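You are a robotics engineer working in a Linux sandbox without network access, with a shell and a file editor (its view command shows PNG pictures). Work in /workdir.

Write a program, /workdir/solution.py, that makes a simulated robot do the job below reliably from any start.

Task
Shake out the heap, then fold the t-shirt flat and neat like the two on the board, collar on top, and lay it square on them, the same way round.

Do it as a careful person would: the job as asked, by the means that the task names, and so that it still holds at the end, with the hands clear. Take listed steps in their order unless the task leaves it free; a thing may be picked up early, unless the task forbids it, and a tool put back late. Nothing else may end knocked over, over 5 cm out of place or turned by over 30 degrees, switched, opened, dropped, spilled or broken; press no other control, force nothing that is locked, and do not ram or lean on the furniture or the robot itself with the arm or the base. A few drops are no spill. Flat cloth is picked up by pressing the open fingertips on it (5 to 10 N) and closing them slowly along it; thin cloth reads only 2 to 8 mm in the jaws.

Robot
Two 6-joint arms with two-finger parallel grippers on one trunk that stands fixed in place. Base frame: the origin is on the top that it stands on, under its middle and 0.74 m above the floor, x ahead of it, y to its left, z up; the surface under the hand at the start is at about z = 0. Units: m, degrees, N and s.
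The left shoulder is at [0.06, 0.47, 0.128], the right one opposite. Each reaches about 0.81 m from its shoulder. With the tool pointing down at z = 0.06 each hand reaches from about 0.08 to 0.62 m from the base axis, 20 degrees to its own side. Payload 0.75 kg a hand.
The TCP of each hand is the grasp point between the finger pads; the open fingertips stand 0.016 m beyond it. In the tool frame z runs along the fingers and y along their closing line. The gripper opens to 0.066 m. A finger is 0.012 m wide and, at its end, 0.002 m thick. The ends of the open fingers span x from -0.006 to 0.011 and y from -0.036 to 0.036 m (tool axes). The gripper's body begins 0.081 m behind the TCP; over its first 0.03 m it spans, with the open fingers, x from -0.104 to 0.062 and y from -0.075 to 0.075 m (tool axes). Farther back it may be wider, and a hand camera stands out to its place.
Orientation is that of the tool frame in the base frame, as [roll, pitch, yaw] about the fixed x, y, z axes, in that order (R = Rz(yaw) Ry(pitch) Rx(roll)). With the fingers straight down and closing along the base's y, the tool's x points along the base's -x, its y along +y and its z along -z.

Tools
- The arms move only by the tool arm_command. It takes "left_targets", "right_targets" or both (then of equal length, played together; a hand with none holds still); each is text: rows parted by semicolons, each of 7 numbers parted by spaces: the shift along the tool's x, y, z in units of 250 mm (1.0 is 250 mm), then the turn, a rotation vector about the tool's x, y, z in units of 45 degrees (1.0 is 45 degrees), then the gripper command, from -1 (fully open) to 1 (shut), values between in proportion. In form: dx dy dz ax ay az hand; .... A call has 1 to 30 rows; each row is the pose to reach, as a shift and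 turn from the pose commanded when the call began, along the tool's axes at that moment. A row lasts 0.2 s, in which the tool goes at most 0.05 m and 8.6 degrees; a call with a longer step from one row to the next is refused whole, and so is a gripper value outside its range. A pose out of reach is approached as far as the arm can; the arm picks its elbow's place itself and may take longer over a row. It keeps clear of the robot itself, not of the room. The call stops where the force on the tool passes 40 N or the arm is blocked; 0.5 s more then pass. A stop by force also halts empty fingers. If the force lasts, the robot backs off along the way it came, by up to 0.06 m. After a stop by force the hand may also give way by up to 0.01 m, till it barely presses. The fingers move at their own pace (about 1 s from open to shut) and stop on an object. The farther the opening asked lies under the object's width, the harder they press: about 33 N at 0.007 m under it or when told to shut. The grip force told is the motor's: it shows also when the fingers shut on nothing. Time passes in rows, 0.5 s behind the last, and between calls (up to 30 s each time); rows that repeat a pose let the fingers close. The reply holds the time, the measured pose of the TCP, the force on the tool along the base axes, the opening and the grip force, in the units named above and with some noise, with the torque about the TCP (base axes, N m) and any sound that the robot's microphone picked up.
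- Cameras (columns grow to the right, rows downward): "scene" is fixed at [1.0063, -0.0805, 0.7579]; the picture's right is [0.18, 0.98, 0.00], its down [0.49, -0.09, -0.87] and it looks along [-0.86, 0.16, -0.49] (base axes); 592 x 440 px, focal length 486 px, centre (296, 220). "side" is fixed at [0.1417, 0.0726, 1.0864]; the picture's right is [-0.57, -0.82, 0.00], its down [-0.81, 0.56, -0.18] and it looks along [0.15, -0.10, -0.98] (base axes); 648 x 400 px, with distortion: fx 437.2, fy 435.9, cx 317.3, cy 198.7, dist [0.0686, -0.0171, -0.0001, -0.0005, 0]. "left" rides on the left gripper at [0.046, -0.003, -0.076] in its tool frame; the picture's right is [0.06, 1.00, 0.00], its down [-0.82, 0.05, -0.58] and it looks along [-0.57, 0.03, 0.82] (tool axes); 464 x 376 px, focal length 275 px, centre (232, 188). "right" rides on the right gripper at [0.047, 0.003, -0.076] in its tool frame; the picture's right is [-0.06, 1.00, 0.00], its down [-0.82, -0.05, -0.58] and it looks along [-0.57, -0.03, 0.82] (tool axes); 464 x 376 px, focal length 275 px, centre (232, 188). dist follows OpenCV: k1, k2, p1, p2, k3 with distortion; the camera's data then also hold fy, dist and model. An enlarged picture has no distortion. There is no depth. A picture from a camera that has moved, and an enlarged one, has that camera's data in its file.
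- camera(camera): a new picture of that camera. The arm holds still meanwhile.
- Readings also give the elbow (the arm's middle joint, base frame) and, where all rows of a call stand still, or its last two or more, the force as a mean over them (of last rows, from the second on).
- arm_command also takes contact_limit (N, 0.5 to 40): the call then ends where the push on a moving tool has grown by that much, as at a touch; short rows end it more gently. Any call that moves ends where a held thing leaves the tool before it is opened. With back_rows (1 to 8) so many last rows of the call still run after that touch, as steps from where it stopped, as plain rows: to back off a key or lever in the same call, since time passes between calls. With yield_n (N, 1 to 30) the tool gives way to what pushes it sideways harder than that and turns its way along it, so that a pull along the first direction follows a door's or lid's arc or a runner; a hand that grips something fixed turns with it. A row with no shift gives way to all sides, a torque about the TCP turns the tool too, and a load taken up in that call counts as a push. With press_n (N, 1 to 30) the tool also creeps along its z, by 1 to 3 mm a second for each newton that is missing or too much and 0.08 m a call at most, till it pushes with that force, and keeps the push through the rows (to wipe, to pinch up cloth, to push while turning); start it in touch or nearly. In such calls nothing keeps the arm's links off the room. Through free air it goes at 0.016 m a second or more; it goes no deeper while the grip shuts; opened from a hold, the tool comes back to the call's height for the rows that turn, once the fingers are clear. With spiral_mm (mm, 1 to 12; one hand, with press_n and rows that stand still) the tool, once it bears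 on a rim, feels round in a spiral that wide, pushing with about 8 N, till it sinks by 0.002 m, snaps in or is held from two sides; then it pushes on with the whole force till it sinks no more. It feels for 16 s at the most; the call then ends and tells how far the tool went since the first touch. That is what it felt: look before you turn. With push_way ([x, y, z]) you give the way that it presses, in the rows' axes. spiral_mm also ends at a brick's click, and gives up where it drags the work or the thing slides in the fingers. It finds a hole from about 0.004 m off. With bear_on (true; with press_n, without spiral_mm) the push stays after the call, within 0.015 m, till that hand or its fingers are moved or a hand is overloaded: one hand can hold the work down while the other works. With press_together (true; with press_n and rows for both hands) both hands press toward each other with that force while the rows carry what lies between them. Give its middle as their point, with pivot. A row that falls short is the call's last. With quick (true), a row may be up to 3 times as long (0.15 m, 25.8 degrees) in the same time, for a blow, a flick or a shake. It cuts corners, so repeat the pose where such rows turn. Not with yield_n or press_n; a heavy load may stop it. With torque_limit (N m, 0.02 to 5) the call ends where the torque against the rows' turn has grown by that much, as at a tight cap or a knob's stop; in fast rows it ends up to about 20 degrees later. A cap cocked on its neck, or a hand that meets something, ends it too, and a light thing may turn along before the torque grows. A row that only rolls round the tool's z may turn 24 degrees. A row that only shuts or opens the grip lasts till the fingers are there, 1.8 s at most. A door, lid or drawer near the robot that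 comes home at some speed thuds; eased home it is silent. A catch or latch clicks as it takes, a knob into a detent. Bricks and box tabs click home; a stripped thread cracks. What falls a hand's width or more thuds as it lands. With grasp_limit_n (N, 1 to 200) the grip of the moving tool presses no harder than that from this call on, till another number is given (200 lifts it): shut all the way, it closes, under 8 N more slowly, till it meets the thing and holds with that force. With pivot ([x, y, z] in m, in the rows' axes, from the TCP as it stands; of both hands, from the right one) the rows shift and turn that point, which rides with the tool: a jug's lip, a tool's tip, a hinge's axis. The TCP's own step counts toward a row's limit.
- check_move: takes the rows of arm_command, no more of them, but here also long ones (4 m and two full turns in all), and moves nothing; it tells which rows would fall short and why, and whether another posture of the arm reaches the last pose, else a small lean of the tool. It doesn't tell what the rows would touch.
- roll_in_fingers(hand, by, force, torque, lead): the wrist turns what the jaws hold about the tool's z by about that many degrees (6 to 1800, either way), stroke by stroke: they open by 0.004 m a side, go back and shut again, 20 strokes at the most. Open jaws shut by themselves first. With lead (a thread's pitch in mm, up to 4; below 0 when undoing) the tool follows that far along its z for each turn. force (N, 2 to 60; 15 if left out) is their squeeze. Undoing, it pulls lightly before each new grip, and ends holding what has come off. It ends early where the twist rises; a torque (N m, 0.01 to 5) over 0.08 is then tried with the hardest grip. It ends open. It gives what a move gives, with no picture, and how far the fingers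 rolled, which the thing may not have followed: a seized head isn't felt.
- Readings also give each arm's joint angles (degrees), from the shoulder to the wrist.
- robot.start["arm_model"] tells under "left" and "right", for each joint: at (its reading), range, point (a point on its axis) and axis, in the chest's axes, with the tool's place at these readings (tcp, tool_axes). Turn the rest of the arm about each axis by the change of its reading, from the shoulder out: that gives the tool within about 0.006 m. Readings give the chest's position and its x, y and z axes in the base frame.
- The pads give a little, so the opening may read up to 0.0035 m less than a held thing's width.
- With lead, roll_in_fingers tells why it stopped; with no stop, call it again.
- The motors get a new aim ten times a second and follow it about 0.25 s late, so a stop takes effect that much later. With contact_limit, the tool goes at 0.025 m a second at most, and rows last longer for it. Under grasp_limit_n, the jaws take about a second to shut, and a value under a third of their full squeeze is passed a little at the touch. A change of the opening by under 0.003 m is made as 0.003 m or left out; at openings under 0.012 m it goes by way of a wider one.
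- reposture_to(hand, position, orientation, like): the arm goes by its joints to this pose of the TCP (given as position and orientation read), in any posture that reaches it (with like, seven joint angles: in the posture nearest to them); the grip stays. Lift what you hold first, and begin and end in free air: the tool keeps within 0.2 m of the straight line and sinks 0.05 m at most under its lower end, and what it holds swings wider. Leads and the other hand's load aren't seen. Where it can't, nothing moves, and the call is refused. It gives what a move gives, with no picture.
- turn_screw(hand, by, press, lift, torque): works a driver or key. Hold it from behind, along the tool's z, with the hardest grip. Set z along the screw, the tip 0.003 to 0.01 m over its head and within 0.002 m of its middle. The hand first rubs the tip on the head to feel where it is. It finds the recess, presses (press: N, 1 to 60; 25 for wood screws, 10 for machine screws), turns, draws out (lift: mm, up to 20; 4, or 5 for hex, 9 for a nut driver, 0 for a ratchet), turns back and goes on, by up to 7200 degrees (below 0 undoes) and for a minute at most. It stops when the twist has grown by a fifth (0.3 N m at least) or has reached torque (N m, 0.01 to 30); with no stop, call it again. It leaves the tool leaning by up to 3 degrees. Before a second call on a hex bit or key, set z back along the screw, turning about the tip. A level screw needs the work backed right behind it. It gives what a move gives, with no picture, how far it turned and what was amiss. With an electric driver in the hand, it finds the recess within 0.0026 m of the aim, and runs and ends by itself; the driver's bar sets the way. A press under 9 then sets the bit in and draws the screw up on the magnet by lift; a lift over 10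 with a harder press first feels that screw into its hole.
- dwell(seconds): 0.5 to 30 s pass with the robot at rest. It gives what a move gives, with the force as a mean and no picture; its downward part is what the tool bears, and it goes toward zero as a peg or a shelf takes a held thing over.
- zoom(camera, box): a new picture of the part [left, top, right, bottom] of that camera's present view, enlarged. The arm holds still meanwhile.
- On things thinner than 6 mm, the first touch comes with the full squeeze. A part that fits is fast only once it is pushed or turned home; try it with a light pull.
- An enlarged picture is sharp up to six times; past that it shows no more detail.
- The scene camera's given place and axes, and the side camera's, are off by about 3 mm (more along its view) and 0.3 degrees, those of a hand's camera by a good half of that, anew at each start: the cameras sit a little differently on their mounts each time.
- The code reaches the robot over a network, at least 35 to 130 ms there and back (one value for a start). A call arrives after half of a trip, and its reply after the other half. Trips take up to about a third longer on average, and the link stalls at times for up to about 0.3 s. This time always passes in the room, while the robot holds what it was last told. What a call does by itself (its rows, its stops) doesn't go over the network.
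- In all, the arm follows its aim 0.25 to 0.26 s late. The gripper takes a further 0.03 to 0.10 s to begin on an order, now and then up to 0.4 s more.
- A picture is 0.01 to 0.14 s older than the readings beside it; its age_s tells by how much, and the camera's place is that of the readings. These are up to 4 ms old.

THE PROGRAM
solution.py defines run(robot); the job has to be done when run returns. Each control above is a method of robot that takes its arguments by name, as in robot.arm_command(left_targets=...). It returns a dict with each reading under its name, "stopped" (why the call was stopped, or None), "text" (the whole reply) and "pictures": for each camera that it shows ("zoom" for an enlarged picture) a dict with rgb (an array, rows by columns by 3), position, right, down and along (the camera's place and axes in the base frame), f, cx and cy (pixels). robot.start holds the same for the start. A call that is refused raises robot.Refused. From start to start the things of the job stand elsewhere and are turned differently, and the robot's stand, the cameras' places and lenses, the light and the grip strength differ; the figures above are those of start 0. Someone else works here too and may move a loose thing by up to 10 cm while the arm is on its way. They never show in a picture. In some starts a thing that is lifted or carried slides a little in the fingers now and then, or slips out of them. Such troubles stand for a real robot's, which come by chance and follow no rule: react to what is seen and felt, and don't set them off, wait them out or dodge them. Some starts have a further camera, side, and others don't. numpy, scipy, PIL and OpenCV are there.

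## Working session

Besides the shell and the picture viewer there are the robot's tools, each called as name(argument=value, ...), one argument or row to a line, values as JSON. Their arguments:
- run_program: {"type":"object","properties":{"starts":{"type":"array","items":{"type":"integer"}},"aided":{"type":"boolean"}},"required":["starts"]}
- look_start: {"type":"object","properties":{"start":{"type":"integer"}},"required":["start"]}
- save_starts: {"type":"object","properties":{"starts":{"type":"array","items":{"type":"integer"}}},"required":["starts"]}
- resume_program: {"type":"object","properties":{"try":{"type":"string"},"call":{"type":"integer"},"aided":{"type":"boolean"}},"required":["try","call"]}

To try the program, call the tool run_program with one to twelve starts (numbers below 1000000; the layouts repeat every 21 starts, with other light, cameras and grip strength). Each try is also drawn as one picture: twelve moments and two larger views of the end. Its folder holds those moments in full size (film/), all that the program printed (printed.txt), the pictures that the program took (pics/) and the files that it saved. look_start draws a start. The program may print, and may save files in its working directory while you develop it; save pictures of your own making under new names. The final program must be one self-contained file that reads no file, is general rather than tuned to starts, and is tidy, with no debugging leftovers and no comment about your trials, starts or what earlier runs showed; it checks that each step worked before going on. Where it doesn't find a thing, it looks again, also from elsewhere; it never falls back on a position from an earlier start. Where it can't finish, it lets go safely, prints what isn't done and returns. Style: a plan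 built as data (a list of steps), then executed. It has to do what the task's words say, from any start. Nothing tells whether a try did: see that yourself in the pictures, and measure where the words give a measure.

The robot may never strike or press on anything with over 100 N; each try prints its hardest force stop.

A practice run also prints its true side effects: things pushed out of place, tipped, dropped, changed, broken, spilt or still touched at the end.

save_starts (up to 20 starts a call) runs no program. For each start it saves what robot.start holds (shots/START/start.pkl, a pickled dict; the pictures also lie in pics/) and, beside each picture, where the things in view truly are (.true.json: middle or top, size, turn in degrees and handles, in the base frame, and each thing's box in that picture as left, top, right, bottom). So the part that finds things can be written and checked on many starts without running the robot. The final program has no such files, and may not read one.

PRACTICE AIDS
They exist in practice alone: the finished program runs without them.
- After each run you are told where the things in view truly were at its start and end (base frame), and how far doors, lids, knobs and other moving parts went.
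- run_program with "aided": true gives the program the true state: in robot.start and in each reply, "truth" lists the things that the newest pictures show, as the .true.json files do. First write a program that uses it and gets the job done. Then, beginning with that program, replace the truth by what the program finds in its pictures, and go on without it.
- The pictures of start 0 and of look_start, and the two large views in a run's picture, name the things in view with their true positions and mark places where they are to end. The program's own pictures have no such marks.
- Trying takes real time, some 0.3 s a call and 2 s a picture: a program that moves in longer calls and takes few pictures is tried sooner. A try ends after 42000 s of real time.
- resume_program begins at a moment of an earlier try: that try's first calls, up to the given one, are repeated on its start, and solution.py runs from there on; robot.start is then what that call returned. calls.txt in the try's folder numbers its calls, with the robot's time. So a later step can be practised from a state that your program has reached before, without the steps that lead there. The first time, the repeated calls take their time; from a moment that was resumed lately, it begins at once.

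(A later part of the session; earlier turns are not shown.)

```bash
cd /workdir; cat src/a_base.py; cat sim/fake.py
```

```text
"""Shake out a heaped T-shirt, fold it and lay it on the pile of folded ones.

Lengths are in metres and angles in degrees, in the robot's base frame. A place on the shirt
is given as (s, t): s across from its middle line, t along it from the hem to the collar.
"""
import itertools

import cv2
import numpy as np
from scipy import ndimage, optimize
from scipy.spatial.transform import Rotation

# The robot.
HANDS = ('left', 'right')
SHOULDER = {'left': np.array([0.06, 0.47, 0.128]), 'right': np.array([0.06, -0.47, 0.128])}
UPPER_ARM, FOREARM, HAND, FINGERTIP = 0.3058, 0.3, 0.2, 0.016
JAWS = 0.066
MAST = [((0, 0, 0), (0, 0, 0.05), 0.05), ((0, 0, 0.08), (-0.16, 0, 0.58), 0.025), ((-0.135, -0.04, 0.67), (-0.135, 0, 0.67), 0.075)]
HAND_BALLS = np.array([(0, -0.018, -0.01, 0.012), (0, 0.018, -0.01, 0.012), (0, -0.035, -0.056, 0.02), (0, 0.035, -0.056, 0.02),
                       (0, -0.05, -0.115, 0.028), (0, 0.05, -0.115, 0.028), (-0.077, 0, -0.115, 0.03), (0.04, 0, -0.11, 0.024),
                       (0, 0, -0.165, 0.04), (0, 0, -0.216, 0.035)])

# The map of the table: rows run along x, columns along y.
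CELL, ORIGIN, CELLS = 0.0025, np.array([-0.58, -0.52]), 480
GRID = ORIGIN + CELL * np.stack(np.mgrid[:CELLS, :CELLS], -1)


class Trouble(Exception):
    """A step did not work as planned."""


def unit(v):
    return np.asarray(v, float) / (np.linalg.norm(v, axis=-1, keepdims=True) + 1e-12)


def heading(angle):
    return np.stack([np.cos(np.radians(angle)), np.sin(np.radians(angle))], -1)


def bearing(v):
    v = np.asarray(v)
    return np.degrees(np.arctan2(v[..., 1], v[..., 0]))


def wrap(angle, period=360):
    return (angle + period / 2) % period - period / 2


def distance(a, b):
    return np.linalg.norm(np.asarray(a) - b, axis=-1)


def raised(xy, z):
    xy = np.asarray(xy, float)
    return np.concatenate([xy, np.zeros_like(xy[..., :1]) + np.asarray(z)[..., None]], -1)


def from_segment(points, a, b):
    a, along = np.asarray(a, float), np.subtract(b, a)
    share = np.clip((points - a) @ along / (along @ along + 1e-12), 0, 1)
    return distance(points, a + share[..., None] * along)


def lookup(field, xy):
    cell = np.clip(np.rint((np.asarray(xy)[..., :2] - ORIGIN) / CELL).astype(int), 0, CELLS - 1)
    return field[cell[..., 0], cell[..., 1]]


def painted(polygon):
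    cells = np.rint((np.asarray(polygon)[:, ::-1] - ORIGIN[::-1]) / CELL * 16).astype(np.int32)
    return cv2.fillPoly(np.zeros((CELLS, CELLS), np.uint8), [cells], 1, shift=4) > 0


def depth_in(mask):
    """Distance from the mask's border: positive inside, negative outside."""
    inside, outside = (cv2.distanceTransform(m.astype(np.uint8), cv2.DIST_L2, 5) for m in (mask, ~mask))
    return np.clip(np.where(mask, inside - 0.5, 0.5 - outside) * CELL, -9, 9)


def grown(mask, by):
    return depth_in(mask) > -by


def largest(mask, weight=None):
    labels, count = ndimage.label(mask)
    if not count:
        return mask
    return labels == 1 + np.argmax(ndimage.sum(mask if weight is None else weight, labels, range(1, count + 1)))


def hull(mask):
    return painted(cv2.convexHull(GRID[mask].astype(np.float32))[:, 0]) if mask.any() else mask


def area(mask):
    return mask.sum() * CELL ** 2


import numpy as np, cv2, pickle, json, glob, os, time
from scipy.spatial.transform import Rotation as Rot
from cloth import Cloth, raster, v4
SH = {'left': np.array([0.06, 0.47, 0.128]), 'right': np.array([0.06, -0.47, 0.128])}
I3 = np.eye(3)
def rz(a): a = np.radians(a); return np.array([[np.cos(a), -np.sin(a), 0], [np.sin(a), np.cos(a), 0], [0, 0, 1]])
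def ik(h, p, R):
    w = p - 0.2 * R[:, 2] - SH[h]; r = np.hypot(w[0], w[1]); d = np.hypot(r, w[2]); az = np.degrees(np.arctan2(w[1], w[0]))
    if d > 0.604: return 'the arm is stretched'
    if d < 0.08 or r < 0.03: return "the arm can't take that pose from this posture"
    b = np.arctan2(r, w[2]); a1 = b - np.arccos((0.3058 ** 2 + d * d - 0.09) / (2 * 0.3058 * d)); a2 = b + np.arccos((0.09 + d * d - 0.3058 ** 2) / (0.6 * d))
    q2 = np.degrees(a1) - 11.22; q4 = np.degrees(a2) - q2
    F = rz(az) @ Rot.from_euler('y', a2).as_matrix(); M = F.T @ R
    q5 = np.degrees(np.arctan2(M[1, 2], M[0, 2])); q6 = np.degrees(np.arccos(np.clip(M[2, 2], -1, 1)))
    if abs(q5) > 90 and q6 < 60: q5 = (q5 + 360) % 360 - 180; q6 = -q6
    if abs(q6) < 1: q5 = 0
    N = (rz(q5) @ Rot.from_euler('y', q6, degrees=True).as_matrix()).T @ M; q7 = np.degrees(np.arctan2(N[1, 0], N[0, 0]))
    q = np.array([az, q2, q4, q5, q6, q7])
    for i, (lo, hi) in enumerate(((-175, 175), (-104, 70), (2, 178), (-175, 175), (-105, 126), (-175, 175))):
        if not lo <= q[i] <= hi: return f'joint {i + 1} at its end'
    return q, SH[h] + rz(az) @ np.array([np.sin(a1), 0, np.cos(a1)]) * 0.3058, w + SH[h]
def segd(P, a, b):
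    t = np.clip((P - a) @ (b - a) / ((b - a) @ (b - a)), 0, 1); return np.linalg.norm(P - a - t[:, None] * (b - a), axis=1)
def balls(h, p, R, k, op):
    L = [(0, s * op / 2, .01, .008) for s in (-1, 1)] + [(0, s * (op / 4 + .025), -.04, .02) for s in (-1, 1)] + [(0, s * .048, -.1, .028) for s in (-1, 1)] + [(-.075, 0, -.1, .03), (.04, 0, -.095, .023), (0, 0, -.15, .04), (0, 0, -.2, .035)]
    L = np.array(L); P = p + L[:, :3] @ R.T
    return np.vstack([P, np.linspace(k[2], k[1], 7)[1:], np.linspace(k[1], SH[h], 6)[1:4]]), np.r_[L[:, 3], [.03] * 9]
def selfhit(h, P, r):
    if (segd(P, np.array([0, 0, .08]), np.array([-.16, 0, .58])) - r < .03).any(): return True
    if (segd(P, np.array([0, 0, -.1]), np.array([0, 0, .04])) - r < .055).any(): return True
    if (np.linalg.norm(P - [-.135, -.02, .67], axis=1) - r < .08).any(): return True
    for S in SH.values():
        Q = P[:10] - S * [1, 1, 0]; d = np.hypot(Q[:, 0], Q[:, 1])
        if ((d - r[:10] < .11) & (Q[:, 2] - r[:10] < .03)).any() or ((d - r[:10] < .06) & (Q[:, 2] - r[:10] < .11)).any(): return True
    return False
CUBE = np.array([[x, y, z] for x in (-1, 1) for y in (-1, 1) for z in (-1, 1)], float)
CT = np.array([[0, 1, 3], [0, 3, 2], [4, 6, 7], [4, 7, 5], [0, 4, 5], [0, 5, 1], [2, 3, 7], [2, 7, 6], [0, 2, 6], [0, 6, 4], [1, 5, 7], [1, 7, 3]])
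def rod(a, b, r):
    a = np.array(a, float); b = np.array(b, float); z = b - a; L = np.linalg.norm(z); z = z / L; x = np.cross(z, [.01, 1, .02]); x /= np.linalg.norm(x)
    return (a + b) / 2, np.stack([x, np.cross(z, x), z], 1), (r, r, L / 2)
def grid(c, R, h, n):
    g = np.linspace(-1, 1, n + 1); P = np.array([[x * h[0], y * h[1], 0] for x in g for y in g]) @ R.T + c
    T = [t for i in range(n) for j in range(n) for k in [i * (n + 1) + j] for t in ([k, k + n + 1, k + 1], [k + 1, k + n + 1, k + n + 2])]
    return P, np.array(T)
PRINT = np.zeros((440, 540), np.uint8); cv2.putText(PRINT, 'JUNIOR', (195, 135), 0, 1.4, 255, 6); cv2.putText(PRINT, '7', (238, 215), 0, 3.2, 255, 13)
cv2.ellipse(PRINT, (270, 0), (60, 52), 0, 0, 180, 60, 12)
class Fake:
    class Refused(Exception): pass
    def __init__(s, start, seed=0, state=None, side=True, slip=0.0, film=False, **kw):
        s.rng = r = np.random.RandomState(seed * 7919 + start); S = pickle.load(open(f'/workdir/shots/{start}/start.pkl', 'rb')); s.S = S
        s.par = dict(bend=r.uniform(.012, .03), mu=r.uniform(.45, .8), mug=r.uniform(.4, .7), th=.003); s.par.update(kw)
        s.c = Cloth(0.018, True, **s.par); th = {}
        for f in glob.glob(f'/workdir/shots/{start}/pics/*.true.json'):
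            for t in json.load(open(f))['things']: th[t['name']] = t
        t = th['shirt tub']; s.tub = np.array(t['centre']), rz(t['yaw']); s.pyaw = r.uniform(-72, -32); s.pile = np.array([r.uniform(-.33, -.21), r.uniform(.145, .235), 0]); Rp = s.Rp = rz(s.pyaw)
        s.table = (np.array([.06, .06, 0]) * .7 + np.array([-1, 1, 0]) * .0, rz(45), (.378, .76))
        s.solid = [(s.table[0] - [0, 0, .02], s.table[1], (.378, .76, .02), 0, (150, 152, 152)), (np.array([0, 0, -.84]), I3, (3, 3, .1), 0, None),
                   (rz(45) @ [.75, -.3, -.5], rz(45), (.29, .35, .25), 0, (205, 195, 172)),
                   (s.pile + [0, 0, .005], Rp, (.12, .145, .005), 0, (70, 68, 70)), (s.pile + [0, 0, .03], Rp, (.0975, .112, .01), .01, 'pile'),
                   (np.array([0, 0, .04]), I3, (0, 0, .04), .04, (110, 110, 112)), (*rod([0, 0, .08], [-.16, 0, .58], .002), .016, (60, 62, 80)), (np.array([-.135, -.02, .67]), I3, (.04, .05, .04), 0, (40, 42, 50))]
        for h in SH: s.solid += [(SH[h] * [1, 1, 0] + [0, 0, .01], I3, (.085, .085, .01), 0, (45, 45, 45)), (SH[h] * [1, 1, 0] + [0, 0, .06], I3, (0, 0, .04), .05, (45, 45, 45)), (SH[h] * [1, 1, 0] + [-.14, 0, .04], I3, (.06, .045, .04), 0, (45, 45, 45))]
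        for ax, hh in ((0, (.003, .1175, .045)), (1, (.155, .003, .045))):
            for sg in (-1, 1): s.solid.append((s.tub[0] + s.tub[1][:, ax] * sg * (.155, .1175)[ax], s.tub[1], hh, .004, (195, 195, 188)))
        s.solid.append((s.tub[0] - [0, 0, .043], s.tub[1], (.155, .1175, .002), 0, (178, 178, 172)))
        s.fixed = [b[:4] for b in s.solid]; s.c.boxes(s.fixed)
        s.cast = r.uniform(.85, 1.15, 3) * r.uniform(.85, 1.2); s.cams = {k: v for k, v in S['pictures'].items() if k == 'scene' or (k == 'side' and side)}
        s.camerr = {k: (r.normal(0, .002, 3), Rot.from_rotvec(r.normal(0, np.radians(.2 if k in s.cams else 1.8), 3)).as_matrix()) for k in ('scene', 'side', 'left', 'right')}
        s.t = 0; s.awake = 0; s.calls = 0; s.notes = []; s.A = {}; s.slip = slip; s.film = [] if film else None; s.delay = r.uniform(.04, .13); s.hand_cam = {}
        for h in SH:
            p = np.array(S[h + '_position']); R = Rot.from_euler('xyz', S[h + '_orientation'], degrees=True).as_matrix(); c = S['pictures'][h]
            s.hand_cam[h] = R.T @ (c['position'] - p), R.T @ np.stack([c['right'], c['down'], c['along']], 1)
            s.A[h] = a = dict(cp=p.copy(), cR=R.copy(), p=p.copy(), R=R.copy(), op=.066, want=.066, q=[], off=r.normal(0, .0025, 3), sag=r.normal(0, .002, 3) - [0, 0, .006], att={}, held=False, F=np.zeros(3), layers=0, k=ik(h, p, R)); a['p'] = p + a['sag']
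        if state is None:
            X = np.load(r.choice(sorted(glob.glob('/workdir/sim/heaps/*.npy')))); c = th['junior t-shirt']['centre']; X = X @ rz(r.uniform(0, 360)).T; X[:, :2] += np.array(c[:2]) - [0, .01] - (X.max(0) + X.min(0))[:2] / 2; s.c.X[:, :3] = X
        elif callable(state): state(s.c)
        else: s.c.X[:, :3] = state
        for i in range(40): s.c.step()
        s.c.still = 99; s.cpu = time.process_time()
        s.start = s.reply(None, list(s.cams) + list(SH)); s.start['arm_model'] = S['arm_model']; s.cpu = time.process_time()
    def warn(s, m):
        if not s.notes or s.notes[-1][1] != m: s.notes.append((round(s.t, 1), m))
    def floor(s, P):
        q = (P - s.pile) @ s.Rp
        if abs(q[0]) < .105 and abs(q[1]) < .12: return .05
        if abs(q[0]) < .12 and abs(q[1]) < .145: return .01
        q = (P - s.table[0]) @ s.table[1]
        return 0.0 if abs(q[0]) < .378 else -.2
    def tips(s, a, p=None): return [(a['p'] + a['off'] if p is None else p) + a['R'] @ [.002, sg * (a['op'] / 2 + .001), .016] for sg in (-1, 1)]
    def span(s):
        a, b = s.A['left'], s.A['right']
        if not (a['held'] and b['held']): return 0
        i, j = list(a['att']), list(b['att']); c = s.c
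        g = np.linalg.norm(c.uv[i][:, None] - c.uv[j][None], axis=2) + (c.lay[i][:, None] * c.lay[j][None] < 0) * .03
        return (np.linalg.norm(c.X[i, :3][:, None] - c.X[j, :3][None], axis=2) - g * 1.02).max()
    def tick(s):
        c = s.c; ai = []; at = []; near = False; over = max(0, s.span()); bx = []
        for h, a in s.A.items():
            a['q'].append((a['cp'].copy(), a['cR'])); p, R = a['q'][0]; a['q'] = a['q'][-7:]; p = p + a['sag']; a['F'] = np.zeros(3)
            if over > 0:
                o = s.A['left' if h == 'right' else 'right']; d = o['p'] - a['p']; d /= np.linalg.norm(d); a['F'] += d * over * 1500; p = p + d * over * 1.5
                if over * 1500 > 35: s.warn('overstretch')
            old = a['p']; a['p'] = old + (p - old) * .17; a['R'] = a['R'] @ Rot.from_rotvec(Rot.from_matrix(a['R'].T @ R).as_rotvec() * .17).as_matrix() if np.abs(a['R'] - R).max() > 1e-4 else R
            pen = max(s.floor(t) + .003 - t[2] for t in s.tips(a))
            if pen > 0: a['p'][2] += pen; a['F'][2] += pen / .17 * 900
            a['touch'] = pen > -.001; d = np.clip(a['want'] - a['op'], -.0014, .0014); a['op'] += d; P = a['p'] + a['off']; Q = (c.X[:, :3] - P) @ a['R']; att = a['att']; gap = max(a['op'], .006) / 2
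            if d > 0 and a['held']: a['held'] = False; att.clear()
            if a['held'] and s.slip and P[2] > .1 and s.rng.rand() < s.slip * .02: a['held'] = False; att.clear(); s.warn('SLIP ' + h)
            if not a['held']:
                if (d >= 0 and a['p'][2] - old[2] > 1e-4 and not a['touch']) or d > 0: att.clear()
                for sg, t in zip((-1, 1), s.tips(a)):
                    D = c.X[:, :3] - t; m = np.zeros(c.n, bool)
                    if d <= 0 and (a['p'][2] - old[2] < -1e-4 or d < 0): m = (np.hypot(D[:, 0], D[:, 1]) < .0115) & (D[:, 2] > -.006) & (D[:, 2] < .006)
                    if d < 0: m |= (abs(Q[:, 0]) < .012) & (Q[:, 2] > -.025) & (Q[:, 2] < .019) & (abs(Q[:, 1] - sg * gap) < .003)
                    for i in np.where(m)[0]:
                        if i not in att: att[i] = (sg, Q[i] - [0, sg * gap, 0])
                if d < 0 and a['op'] < .001:
                    for i in np.where((abs(Q[:, 0]) < .012) & (Q[:, 2] > -.025) & (Q[:, 2] < .019) & (abs(Q[:, 1]) < .007))[0]: att.setdefault(i, (0, Q[i]))
                    a['held'] = bool(att); a['layers'] = len(att)
            if att:
                ii = list(att); L = np.array([v[1] + [0, v[0] * gap, 0] for v in att.values()]); sg = np.array([v[0] for v in att.values()])
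                L[:, 1] = np.where(sg != 0, sg * np.maximum(L[:, 1] * sg, .002 + np.maximum(0, L[:, 1] * sg - gap + .012) * .2), L[:, 1])
                W = P + L @ a['R'].T; f = s.floor(P) + .0015; W[:, 2] = np.where(W[:, 2] < f + .004, f + .004 * np.exp(np.minimum(0, W[:, 2] - f - .004) / .006), W[:, 2]); ai += ii; at.append(W)
            if (abs(Q - [-.02, 0, -.14]) < [.1, .09, .08]).all(1).any(): near = True
            bx.append((P + a['R'] @ [-.02, 0, -.115], a['R'], (.06, .055, .015), .018))
        if near: c.boxes(s.fixed + bx); c.still = 0
        elif len(c.O) > len(s.fixed): c.boxes(s.fixed)
        if ai or c.still <= 12: s.awake += .02
        if ai: ai, u = np.unique(ai, return_index=True); c.step(ai, np.vstack(at)[u])
        else: c.step()
        s.t += .02
    def idle(s, T):
        for i in range(int(round(T / .02))): s.tick()
    def enter(s):
        s.calls += 1; s.idle(min(30, time.process_time() - s.cpu) * 0 + s.delay)
    def clear(s, poses):
        B = {}
        for h, (p, R) in poses.items():
            k = ik(h, p, R)
            if isinstance(k, str): return h, k
            B[h] = balls(h, p, R, k, s.A[h]['op'])
            if selfhit(h, *B[h]): return h, "the arm would meet the robot's body"
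        (P, r), (Q, u) = B['left'], B['right']
        if (np.linalg.norm(P[:, None] - Q[None], axis=2) - r[:, None] - u[None] < .005).any(): return 'left', 'the arm would meet the other arm'
    def room(s):
        for h, a in s.A.items():
            k = ik(h, a['p'], a['R'])
            if isinstance(k, str): continue
            a['k'] = k; P, r = balls(h, a['p'] + a['off'], a['R'], k, a['op']); q = (P - s.tub[0]) @ s.tub[1]
            d = np.abs(np.maximum(abs(q[:, 0]) - .155, abs(q[:, 1]) - .1175))
            if ((d < r) & (P[:, 2] - r < .09)).any(): s.warn('HIT tub ' + h)
            if any(x[2] - y < s.floor(x) - .002 for x, y in zip(P[2:], r[2:])): s.warn('HIT body on surface ' + h)
    def parse(s, kw):
        out = {}
        for h, a in s.A.items():
            if kw.get(h + '_targets'):
                v = np.array([[float(x) for x in r.split()] for r in kw[h + '_targets'].split(';')])
                if len(v) > 30 or abs(v[:, 6]).max() > 1: raise s.Refused('rows')
                out[h] = [(a['cp'] + a['cR'] @ r[:3] * .25, a['cR'] @ Rot.from_rotvec(r[3:6] * np.pi / 4).as_matrix(), r[6]) for r in v]
        if len({len(v) for v in out.values()}) != 1: raise s.Refused('lengths')
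        return out
    def check_move(s, **kw):
        s.enter(); rows = s.parse(kw); n = len(next(iter(rows.values())))
        for i in range(n):
            bad = s.clear({h: rows[h][i][:2] if h in rows else (a['cp'], a['cR']) for h, a in s.A.items()})
            if bad: return {'stopped': None, 'text': f'{bad[0]} hand would fall short: row {i + 1} (row {i + 1}: {bad[1]};)'}
        return {'stopped': None, 'text': 'every row is in reach'}
    def arm_command(s, quick=False, press_n=None, push_way=None, contact_limit=None, grasp_limit_n=None, **kw):
        s.enter(); rows = s.parse(kw); n = len(next(iter(rows.values()))); k = 3 if quick else 1; stop = None
        if quick and press_n: raise s.Refused('quick with press')
        for h, v in rows.items():
            for a, b in zip([(s.A[h]['cp'], s.A[h]['cR'])] + v, v):
                if np.linalg.norm(a[0] - b[0]) > .0501 * k or np.degrees(Rot.from_matrix(a[1].T @ b[1]).magnitude()) > 8.61 * k: raise s.Refused('step too long')
        creep = {h: np.zeros(3) for h in rows}; way = {h: s.A[h]['cR'] @ (push_way if push_way is not None else [0, 0, 1]) for h in rows}; F0 = {h: s.A[h]['F'].copy() for h in rows}; held = {h: s.A[h]['held'] for h in rows}
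        for i in range(n):
            bad = s.clear({h: rows[h][i][:2] if h in rows else (a['cp'], a['cR']) for h, a in s.A.items()})
            if bad: s.warn(f'SHORT {bad}'); break
            p0 = {h: (s.A[h]['cp'] - creep[h], s.A[h]['cR']) for h in rows}; L = max(np.linalg.norm(rows[h][i][0] - p0[h][0]) for h in rows); m = 10
            if contact_limit: m = max(10, int(L / .025 / .02))
            for h in rows:
                a = s.A[h]; k1 = ik(h, *rows[h][i][:2]); k0 = ik(h, *p0[h]); a['want'] = .033 * (1 - rows[h][i][2]); held[h] &= a['want'] < .001
                if not isinstance(k0, str):
                    dq = np.abs(k1[0] - k0[0]).max()
                    if dq > 45: s.warn(f'JOINT JUMP {h} {np.round(k0[0])} {np.round(k1[0])}')
                if L < 1e-5 and all(np.abs(rows[g][i][1] - p0[g][1]).max() < 1e-4 for g in rows): m = max(m, int(abs(a['want'] - a['op']) / .0014) + 4 * (abs(a['want'] - a['op']) > .002))
            rv = {h: Rot.from_matrix(p0[h][1].T @ rows[h][i][1]).as_rotvec() for h in rows}
            for j in range(1, m + 1):
                for h in rows:
                    a = s.A[h]
                    if press_n: creep[h] += way[h] * .02 * (np.clip((press_n + a['F'] @ way[h]) * .002, -.02, .02) if a['touch'] else .016) * (np.linalg.norm(creep[h]) < .08)
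                    a['cp'] = p0[h][0] + (rows[h][i][0] - p0[h][0]) * j / m + creep[h]; a['cR'] = p0[h][1] @ Rot.from_rotvec(rv[h] * j / m).as_matrix() if rv[h].any() else p0[h][1]
                s.tick()
                for h in rows:
                    a = s.A[h]
                    if np.linalg.norm(a['F']) > 40: stop = 'force'; s.warn('FORCE STOP ' + h)
                    if contact_limit and np.linalg.norm(a['F'] - F0[h]) > contact_limit: stop = 'contact'
                    if held[h] and not a['held']: stop = 'the held thing left the tool'
                if stop: break
            s.room()
            if s.film is not None and s.c.still < 12 and int(s.t / .8) > int((s.t - m * .02) / .8): s.shot()
            if stop: break
        if stop or press_n:
            for h in rows: s.A[h]['cp'] = s.A[h]['p'] - (s.A[h]['sag'] if not s.A[h]['touch'] else 0)
        s.idle(.5); return s.reply(stop)
    def dwell(s, seconds): s.enter(); s.idle(seconds); return s.reply(None)
    def camera(s, camera):
        if camera not in s.cams and camera not in SH: raise s.Refused('no such camera')
        s.enter(); s.idle(.06); return s.reply(None, [camera])
    def zoom(s, camera, box):
        s.enter(); s.idle(.06); r = s.reply(None); r['pictures'] = {'zoom': s.picture(camera, box)}; s.cpu = time.process_time(); return r
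    def reply(s, stop, cams=()):
        r = dict(stopped=stop, text='', time_s=round(s.t, 2), pictures={k: s.picture(k) for k in cams})
        for h, a in s.A.items():
            r[h + '_position'] = np.round(a['p'], 4).tolist(); r[h + '_orientation'] = np.round(Rot.from_matrix(a['R']).as_euler('xyz', degrees=True), 1).tolist(); r[h + '_contact_force'] = np.round(a['F'] + s.rng.normal(0, 2, 3), 1).tolist()
            r[h + '_opening'] = round(max(a['op'], (.001 + .0004 * a['layers']) * a['held']), 4); r[h + '_grip_force'] = 10. * (a['op'] < .001); r[h + '_elbow'] = a['k'][1].tolist(); r[h + '_joint angles'] = np.round(a['k'][0]).tolist()
        s.cpu = time.process_time(); return r
    def shot(s):
        p = np.array([.95, -.05, .8]); al = np.array([.1, .08, .2]) - p; al /= np.linalg.norm(al); ri = np.cross(al, [0, 0, 1]); ri /= np.linalg.norm(ri)
        a = s.render(p, np.stack([ri, np.cross(al, ri), al], 1), 260, 120, 110, 240, 220); cv2.putText(a, '%.1f' % s.t, (2, 12), 0, .4, (255, 255, 0), 1); s.film.append((s.t, a))
    def picture(s, k, box=None):
        if k in SH:
            a = s.A[k]; p = a['p'] + a['R'] @ s.hand_cam[k][0]; M = a['R'] @ s.hand_cam[k][1]; c = s.S['pictures'][k]; off = a['off']
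        else: c = s.cams[k]; p = np.array(c['position']); M = np.stack([c['right'], c['down'], c['along']], 1); off = 0
        H, W = c['rgb'].shape[:2]; f, cx, cy = c['f'], c['cx'], c['cy']
        if box is not None:
            if box[0] < 0 or box[1] < 0 or box[2] > W or box[3] > H: raise s.Refused('box')
            z = min(W / (box[2] - box[0]), H / (box[3] - box[1])); f *= z; cx = W / 2 + (cx - (box[0] + box[2]) / 2) * z; cy = H / 2 + (cy - (box[1] + box[3]) / 2) * z
        e = s.camerr[k]; im = s.render(p + e[0] + off, e[1] @ M, f, cx, cy, W, H)
        im = np.clip(cv2.GaussianBlur(im, (0, 0), .6) * s.cast + s.rng.normal(0, 2, im.shape), 0, 255).astype('u1')
        return dict(rgb=im, position=p, right=M[:, 0], down=M[:, 1], along=M[:, 2], f=f, cx=cx, cy=cy, age_s=.05)
    def render(s, p, M, f, cx, cy, W, H, arms=True):
        c = s.c; V = [c.X[:, :3]]; T = [c.T]; C = [np.tile([135., 52, 66], (len(c.T), 1))]; n = c.n
        def add(P, t, col):
            nonlocal n
            V.append(P); T.append(t + n); C.append(np.tile(np.array(col, float), (len(t), 1))); n += len(P)
        box = lambda b, col: add(b[0] + (CUBE * b[2]) @ b[1].T, CT, col)
        add(*grid(s.table[0], s.table[1], s.table[2], 14), s.solid[0][4])
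        for b in s.solid[2:]:
            if b[4] == 'pile':
                add(*grid(s.pile + [0, 0, .0102], s.Rp, (.114, .139), 1), (70, 68, 70)); box((b[0], b[1], np.array(b[2]) + [.005, .004, .0095]), (135, 52, 66)); k0 = sum(map(len, T)); add(*grid(s.pile + [0, 0, .05], s.Rp, (.1025, .116), 6), (135, 52, 66)); k1 = sum(map(len, T))
            else: box((b[0], b[1], np.array(b[2]) + b[3] * .9), (165, 140, 95) if b[4] == (70, 68, 70) else b[4])
        for h, a in s.A.items() if arms else ():
            P = a['p'] + a['off']; R = a['R']
            for b in (rod(SH[h], a['k'][1], .022), rod(a['k'][1], a['k'][2], .025), rod(a['k'][2], P - R[:, 2] * .11, .03), (P + R @ [0, 0, -.1], R, (.025, .07, .018)), (P + R @ [-.07, 0, -.1], R, (.03, .022, .018)), (P + R @ [.05, 0, -.1], R, (.012, .02, .018))): box(b, (42, 42, 42))
            for sg in (-1, 1): box(rod(P + R @ [0, sg * (a['op'] / 2 + .004), .014], P + R @ [0, sg * (a['op'] / 2 + .025), -.08], .007), (50, 50, 48))
        V = np.vstack(V); T = np.ascontiguousarray(np.vstack(T), 'i4'); C = np.vstack(C); Q = (V - p) @ M; z = np.where(Q[:, 2] > .01, 1 / np.maximum(Q[:, 2], .01), -1)
        Z = np.zeros(W * H, 'f4'); ID = -np.ones(W * H, 'i4'); BA = np.zeros((W * H, 4), 'f4'); raster(v4(np.stack([Q[:, 0] * z * f + cx, Q[:, 1] * z * f + cy, z], 1)), T, len(T), Z, ID, BA, W, H)
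        N = np.cross(V[T[:, 1]] - V[T[:, 0]], V[T[:, 2]] - V[T[:, 0]]); N /= np.linalg.norm(N, axis=1)[:, None] + 1e-12; face = ((p - V[T[:, 0]]) * N).sum(1) > 0
        sh = .62 + .38 * abs(N @ [.3, .2, .93]); im = np.vstack([C * sh[:, None], [38, 38, 40]]).astype('f4')[ID]
        i = np.where((ID >= 0) & (ID < len(c.T)))[0]; t = ID[i]; uv = (c.uv[c.T[t]] * BA[i, :3, None]).sum(1); i2 = np.where((ID >= k0) & (ID < k1))[0]; t2 = ID[i2]
        uv2 = ((V[T[t2]] * BA[i2, :3, None]).sum(1) - s.pile) @ s.Rp[:, :2] + [0, .324]
        for i, t, uv, ok in ((i, t, uv, (c.tside[t] == 0) & face[t]), (i2, t2, uv2, True)):
            v = PRINT[np.clip((.44 - uv[:, 1]) * 1000, 0, 439).astype(int), np.clip(uv[:, 0] * 1000 + 270, 0, 539).astype(int)] * ok
            im[i] = np.where(v[:, None] > 128, 215 * sh[t][:, None], im[i] * np.where(v > 30, .85, 1)[:, None])
        D = np.where(Z > 0, 1 / np.maximum(Z, 1e-3), 5).reshape(H, W).astype('f4'); ao = np.clip((D - cv2.GaussianBlur(D, (0, 0), max(1, .006 * f))) * 45, 0, .25)
        return (im.reshape(H, W, 3) * (1 - ao[..., None])).astype('u1')
    def top(s, c=(.1, .08), w=.9, n=300, arms=False):
        return s.render(np.array([c[0], c[1], 4.]), np.array([[0, -1, 0], [-1, 0, 0], [0, 0, -1.]]), 4 * n / w, n / 2, n / 2, n, n, arms)
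    def score(s):
        c = s.c; q = (c.X[:, :3] - s.pile) @ s.Rp; lo, hi = q.min(0), q.max(0); body = np.percentile(q[:, :2], [4, 96], axis=0); nk = q[c.key[4]]
        col = np.where((c.uv[:, 1] > .36) & (abs(c.uv[:, 0]) < .08))[0]; hem = np.where((c.uv[:, 1] < .08) & (abs(c.uv[:, 0]) < .08))[0]; ch = (abs(c.uv[:, 0]) < .06) & (abs(c.uv[:, 1] - .32) < .05)
        edges = np.array([lo[0] + .1075, hi[0] - .1075, lo[1] + .122, hi[1] - .122]); up = q[col, 2].mean() > q[hem, 2].mean() and q[ch & (c.lay > 0), 2].mean() > q[ch & (c.lay < 0), 2].mean()
        m = np.zeros((300, 300), 'u1')
        for t in (q[c.T][..., :2] * 500 + 150).astype('i4'): cv2.fillConvexPoly(m, t, 1)
        fill = m.sum() / 250000 / np.prod((hi - lo)[:2] + .002); size = (hi - lo)[:2]
        ok = abs(edges).max() < .025 and abs(size - [.215, .244]).max() < .025 and up and abs(nk[0] - (lo[0] + hi[0]) / 2) < .025 and nk[1] > .06 and fill > .84 and hi[2] < .1
        return dict(ok=bool(ok), edges=np.round(edges * 1000).astype(int).tolist(), size=np.round(size, 3).tolist(), neck=np.round(nk[:2], 3).tolist(), up=bool(up), fill=round(fill, 2), top=round(float(hi[2]), 3))
```

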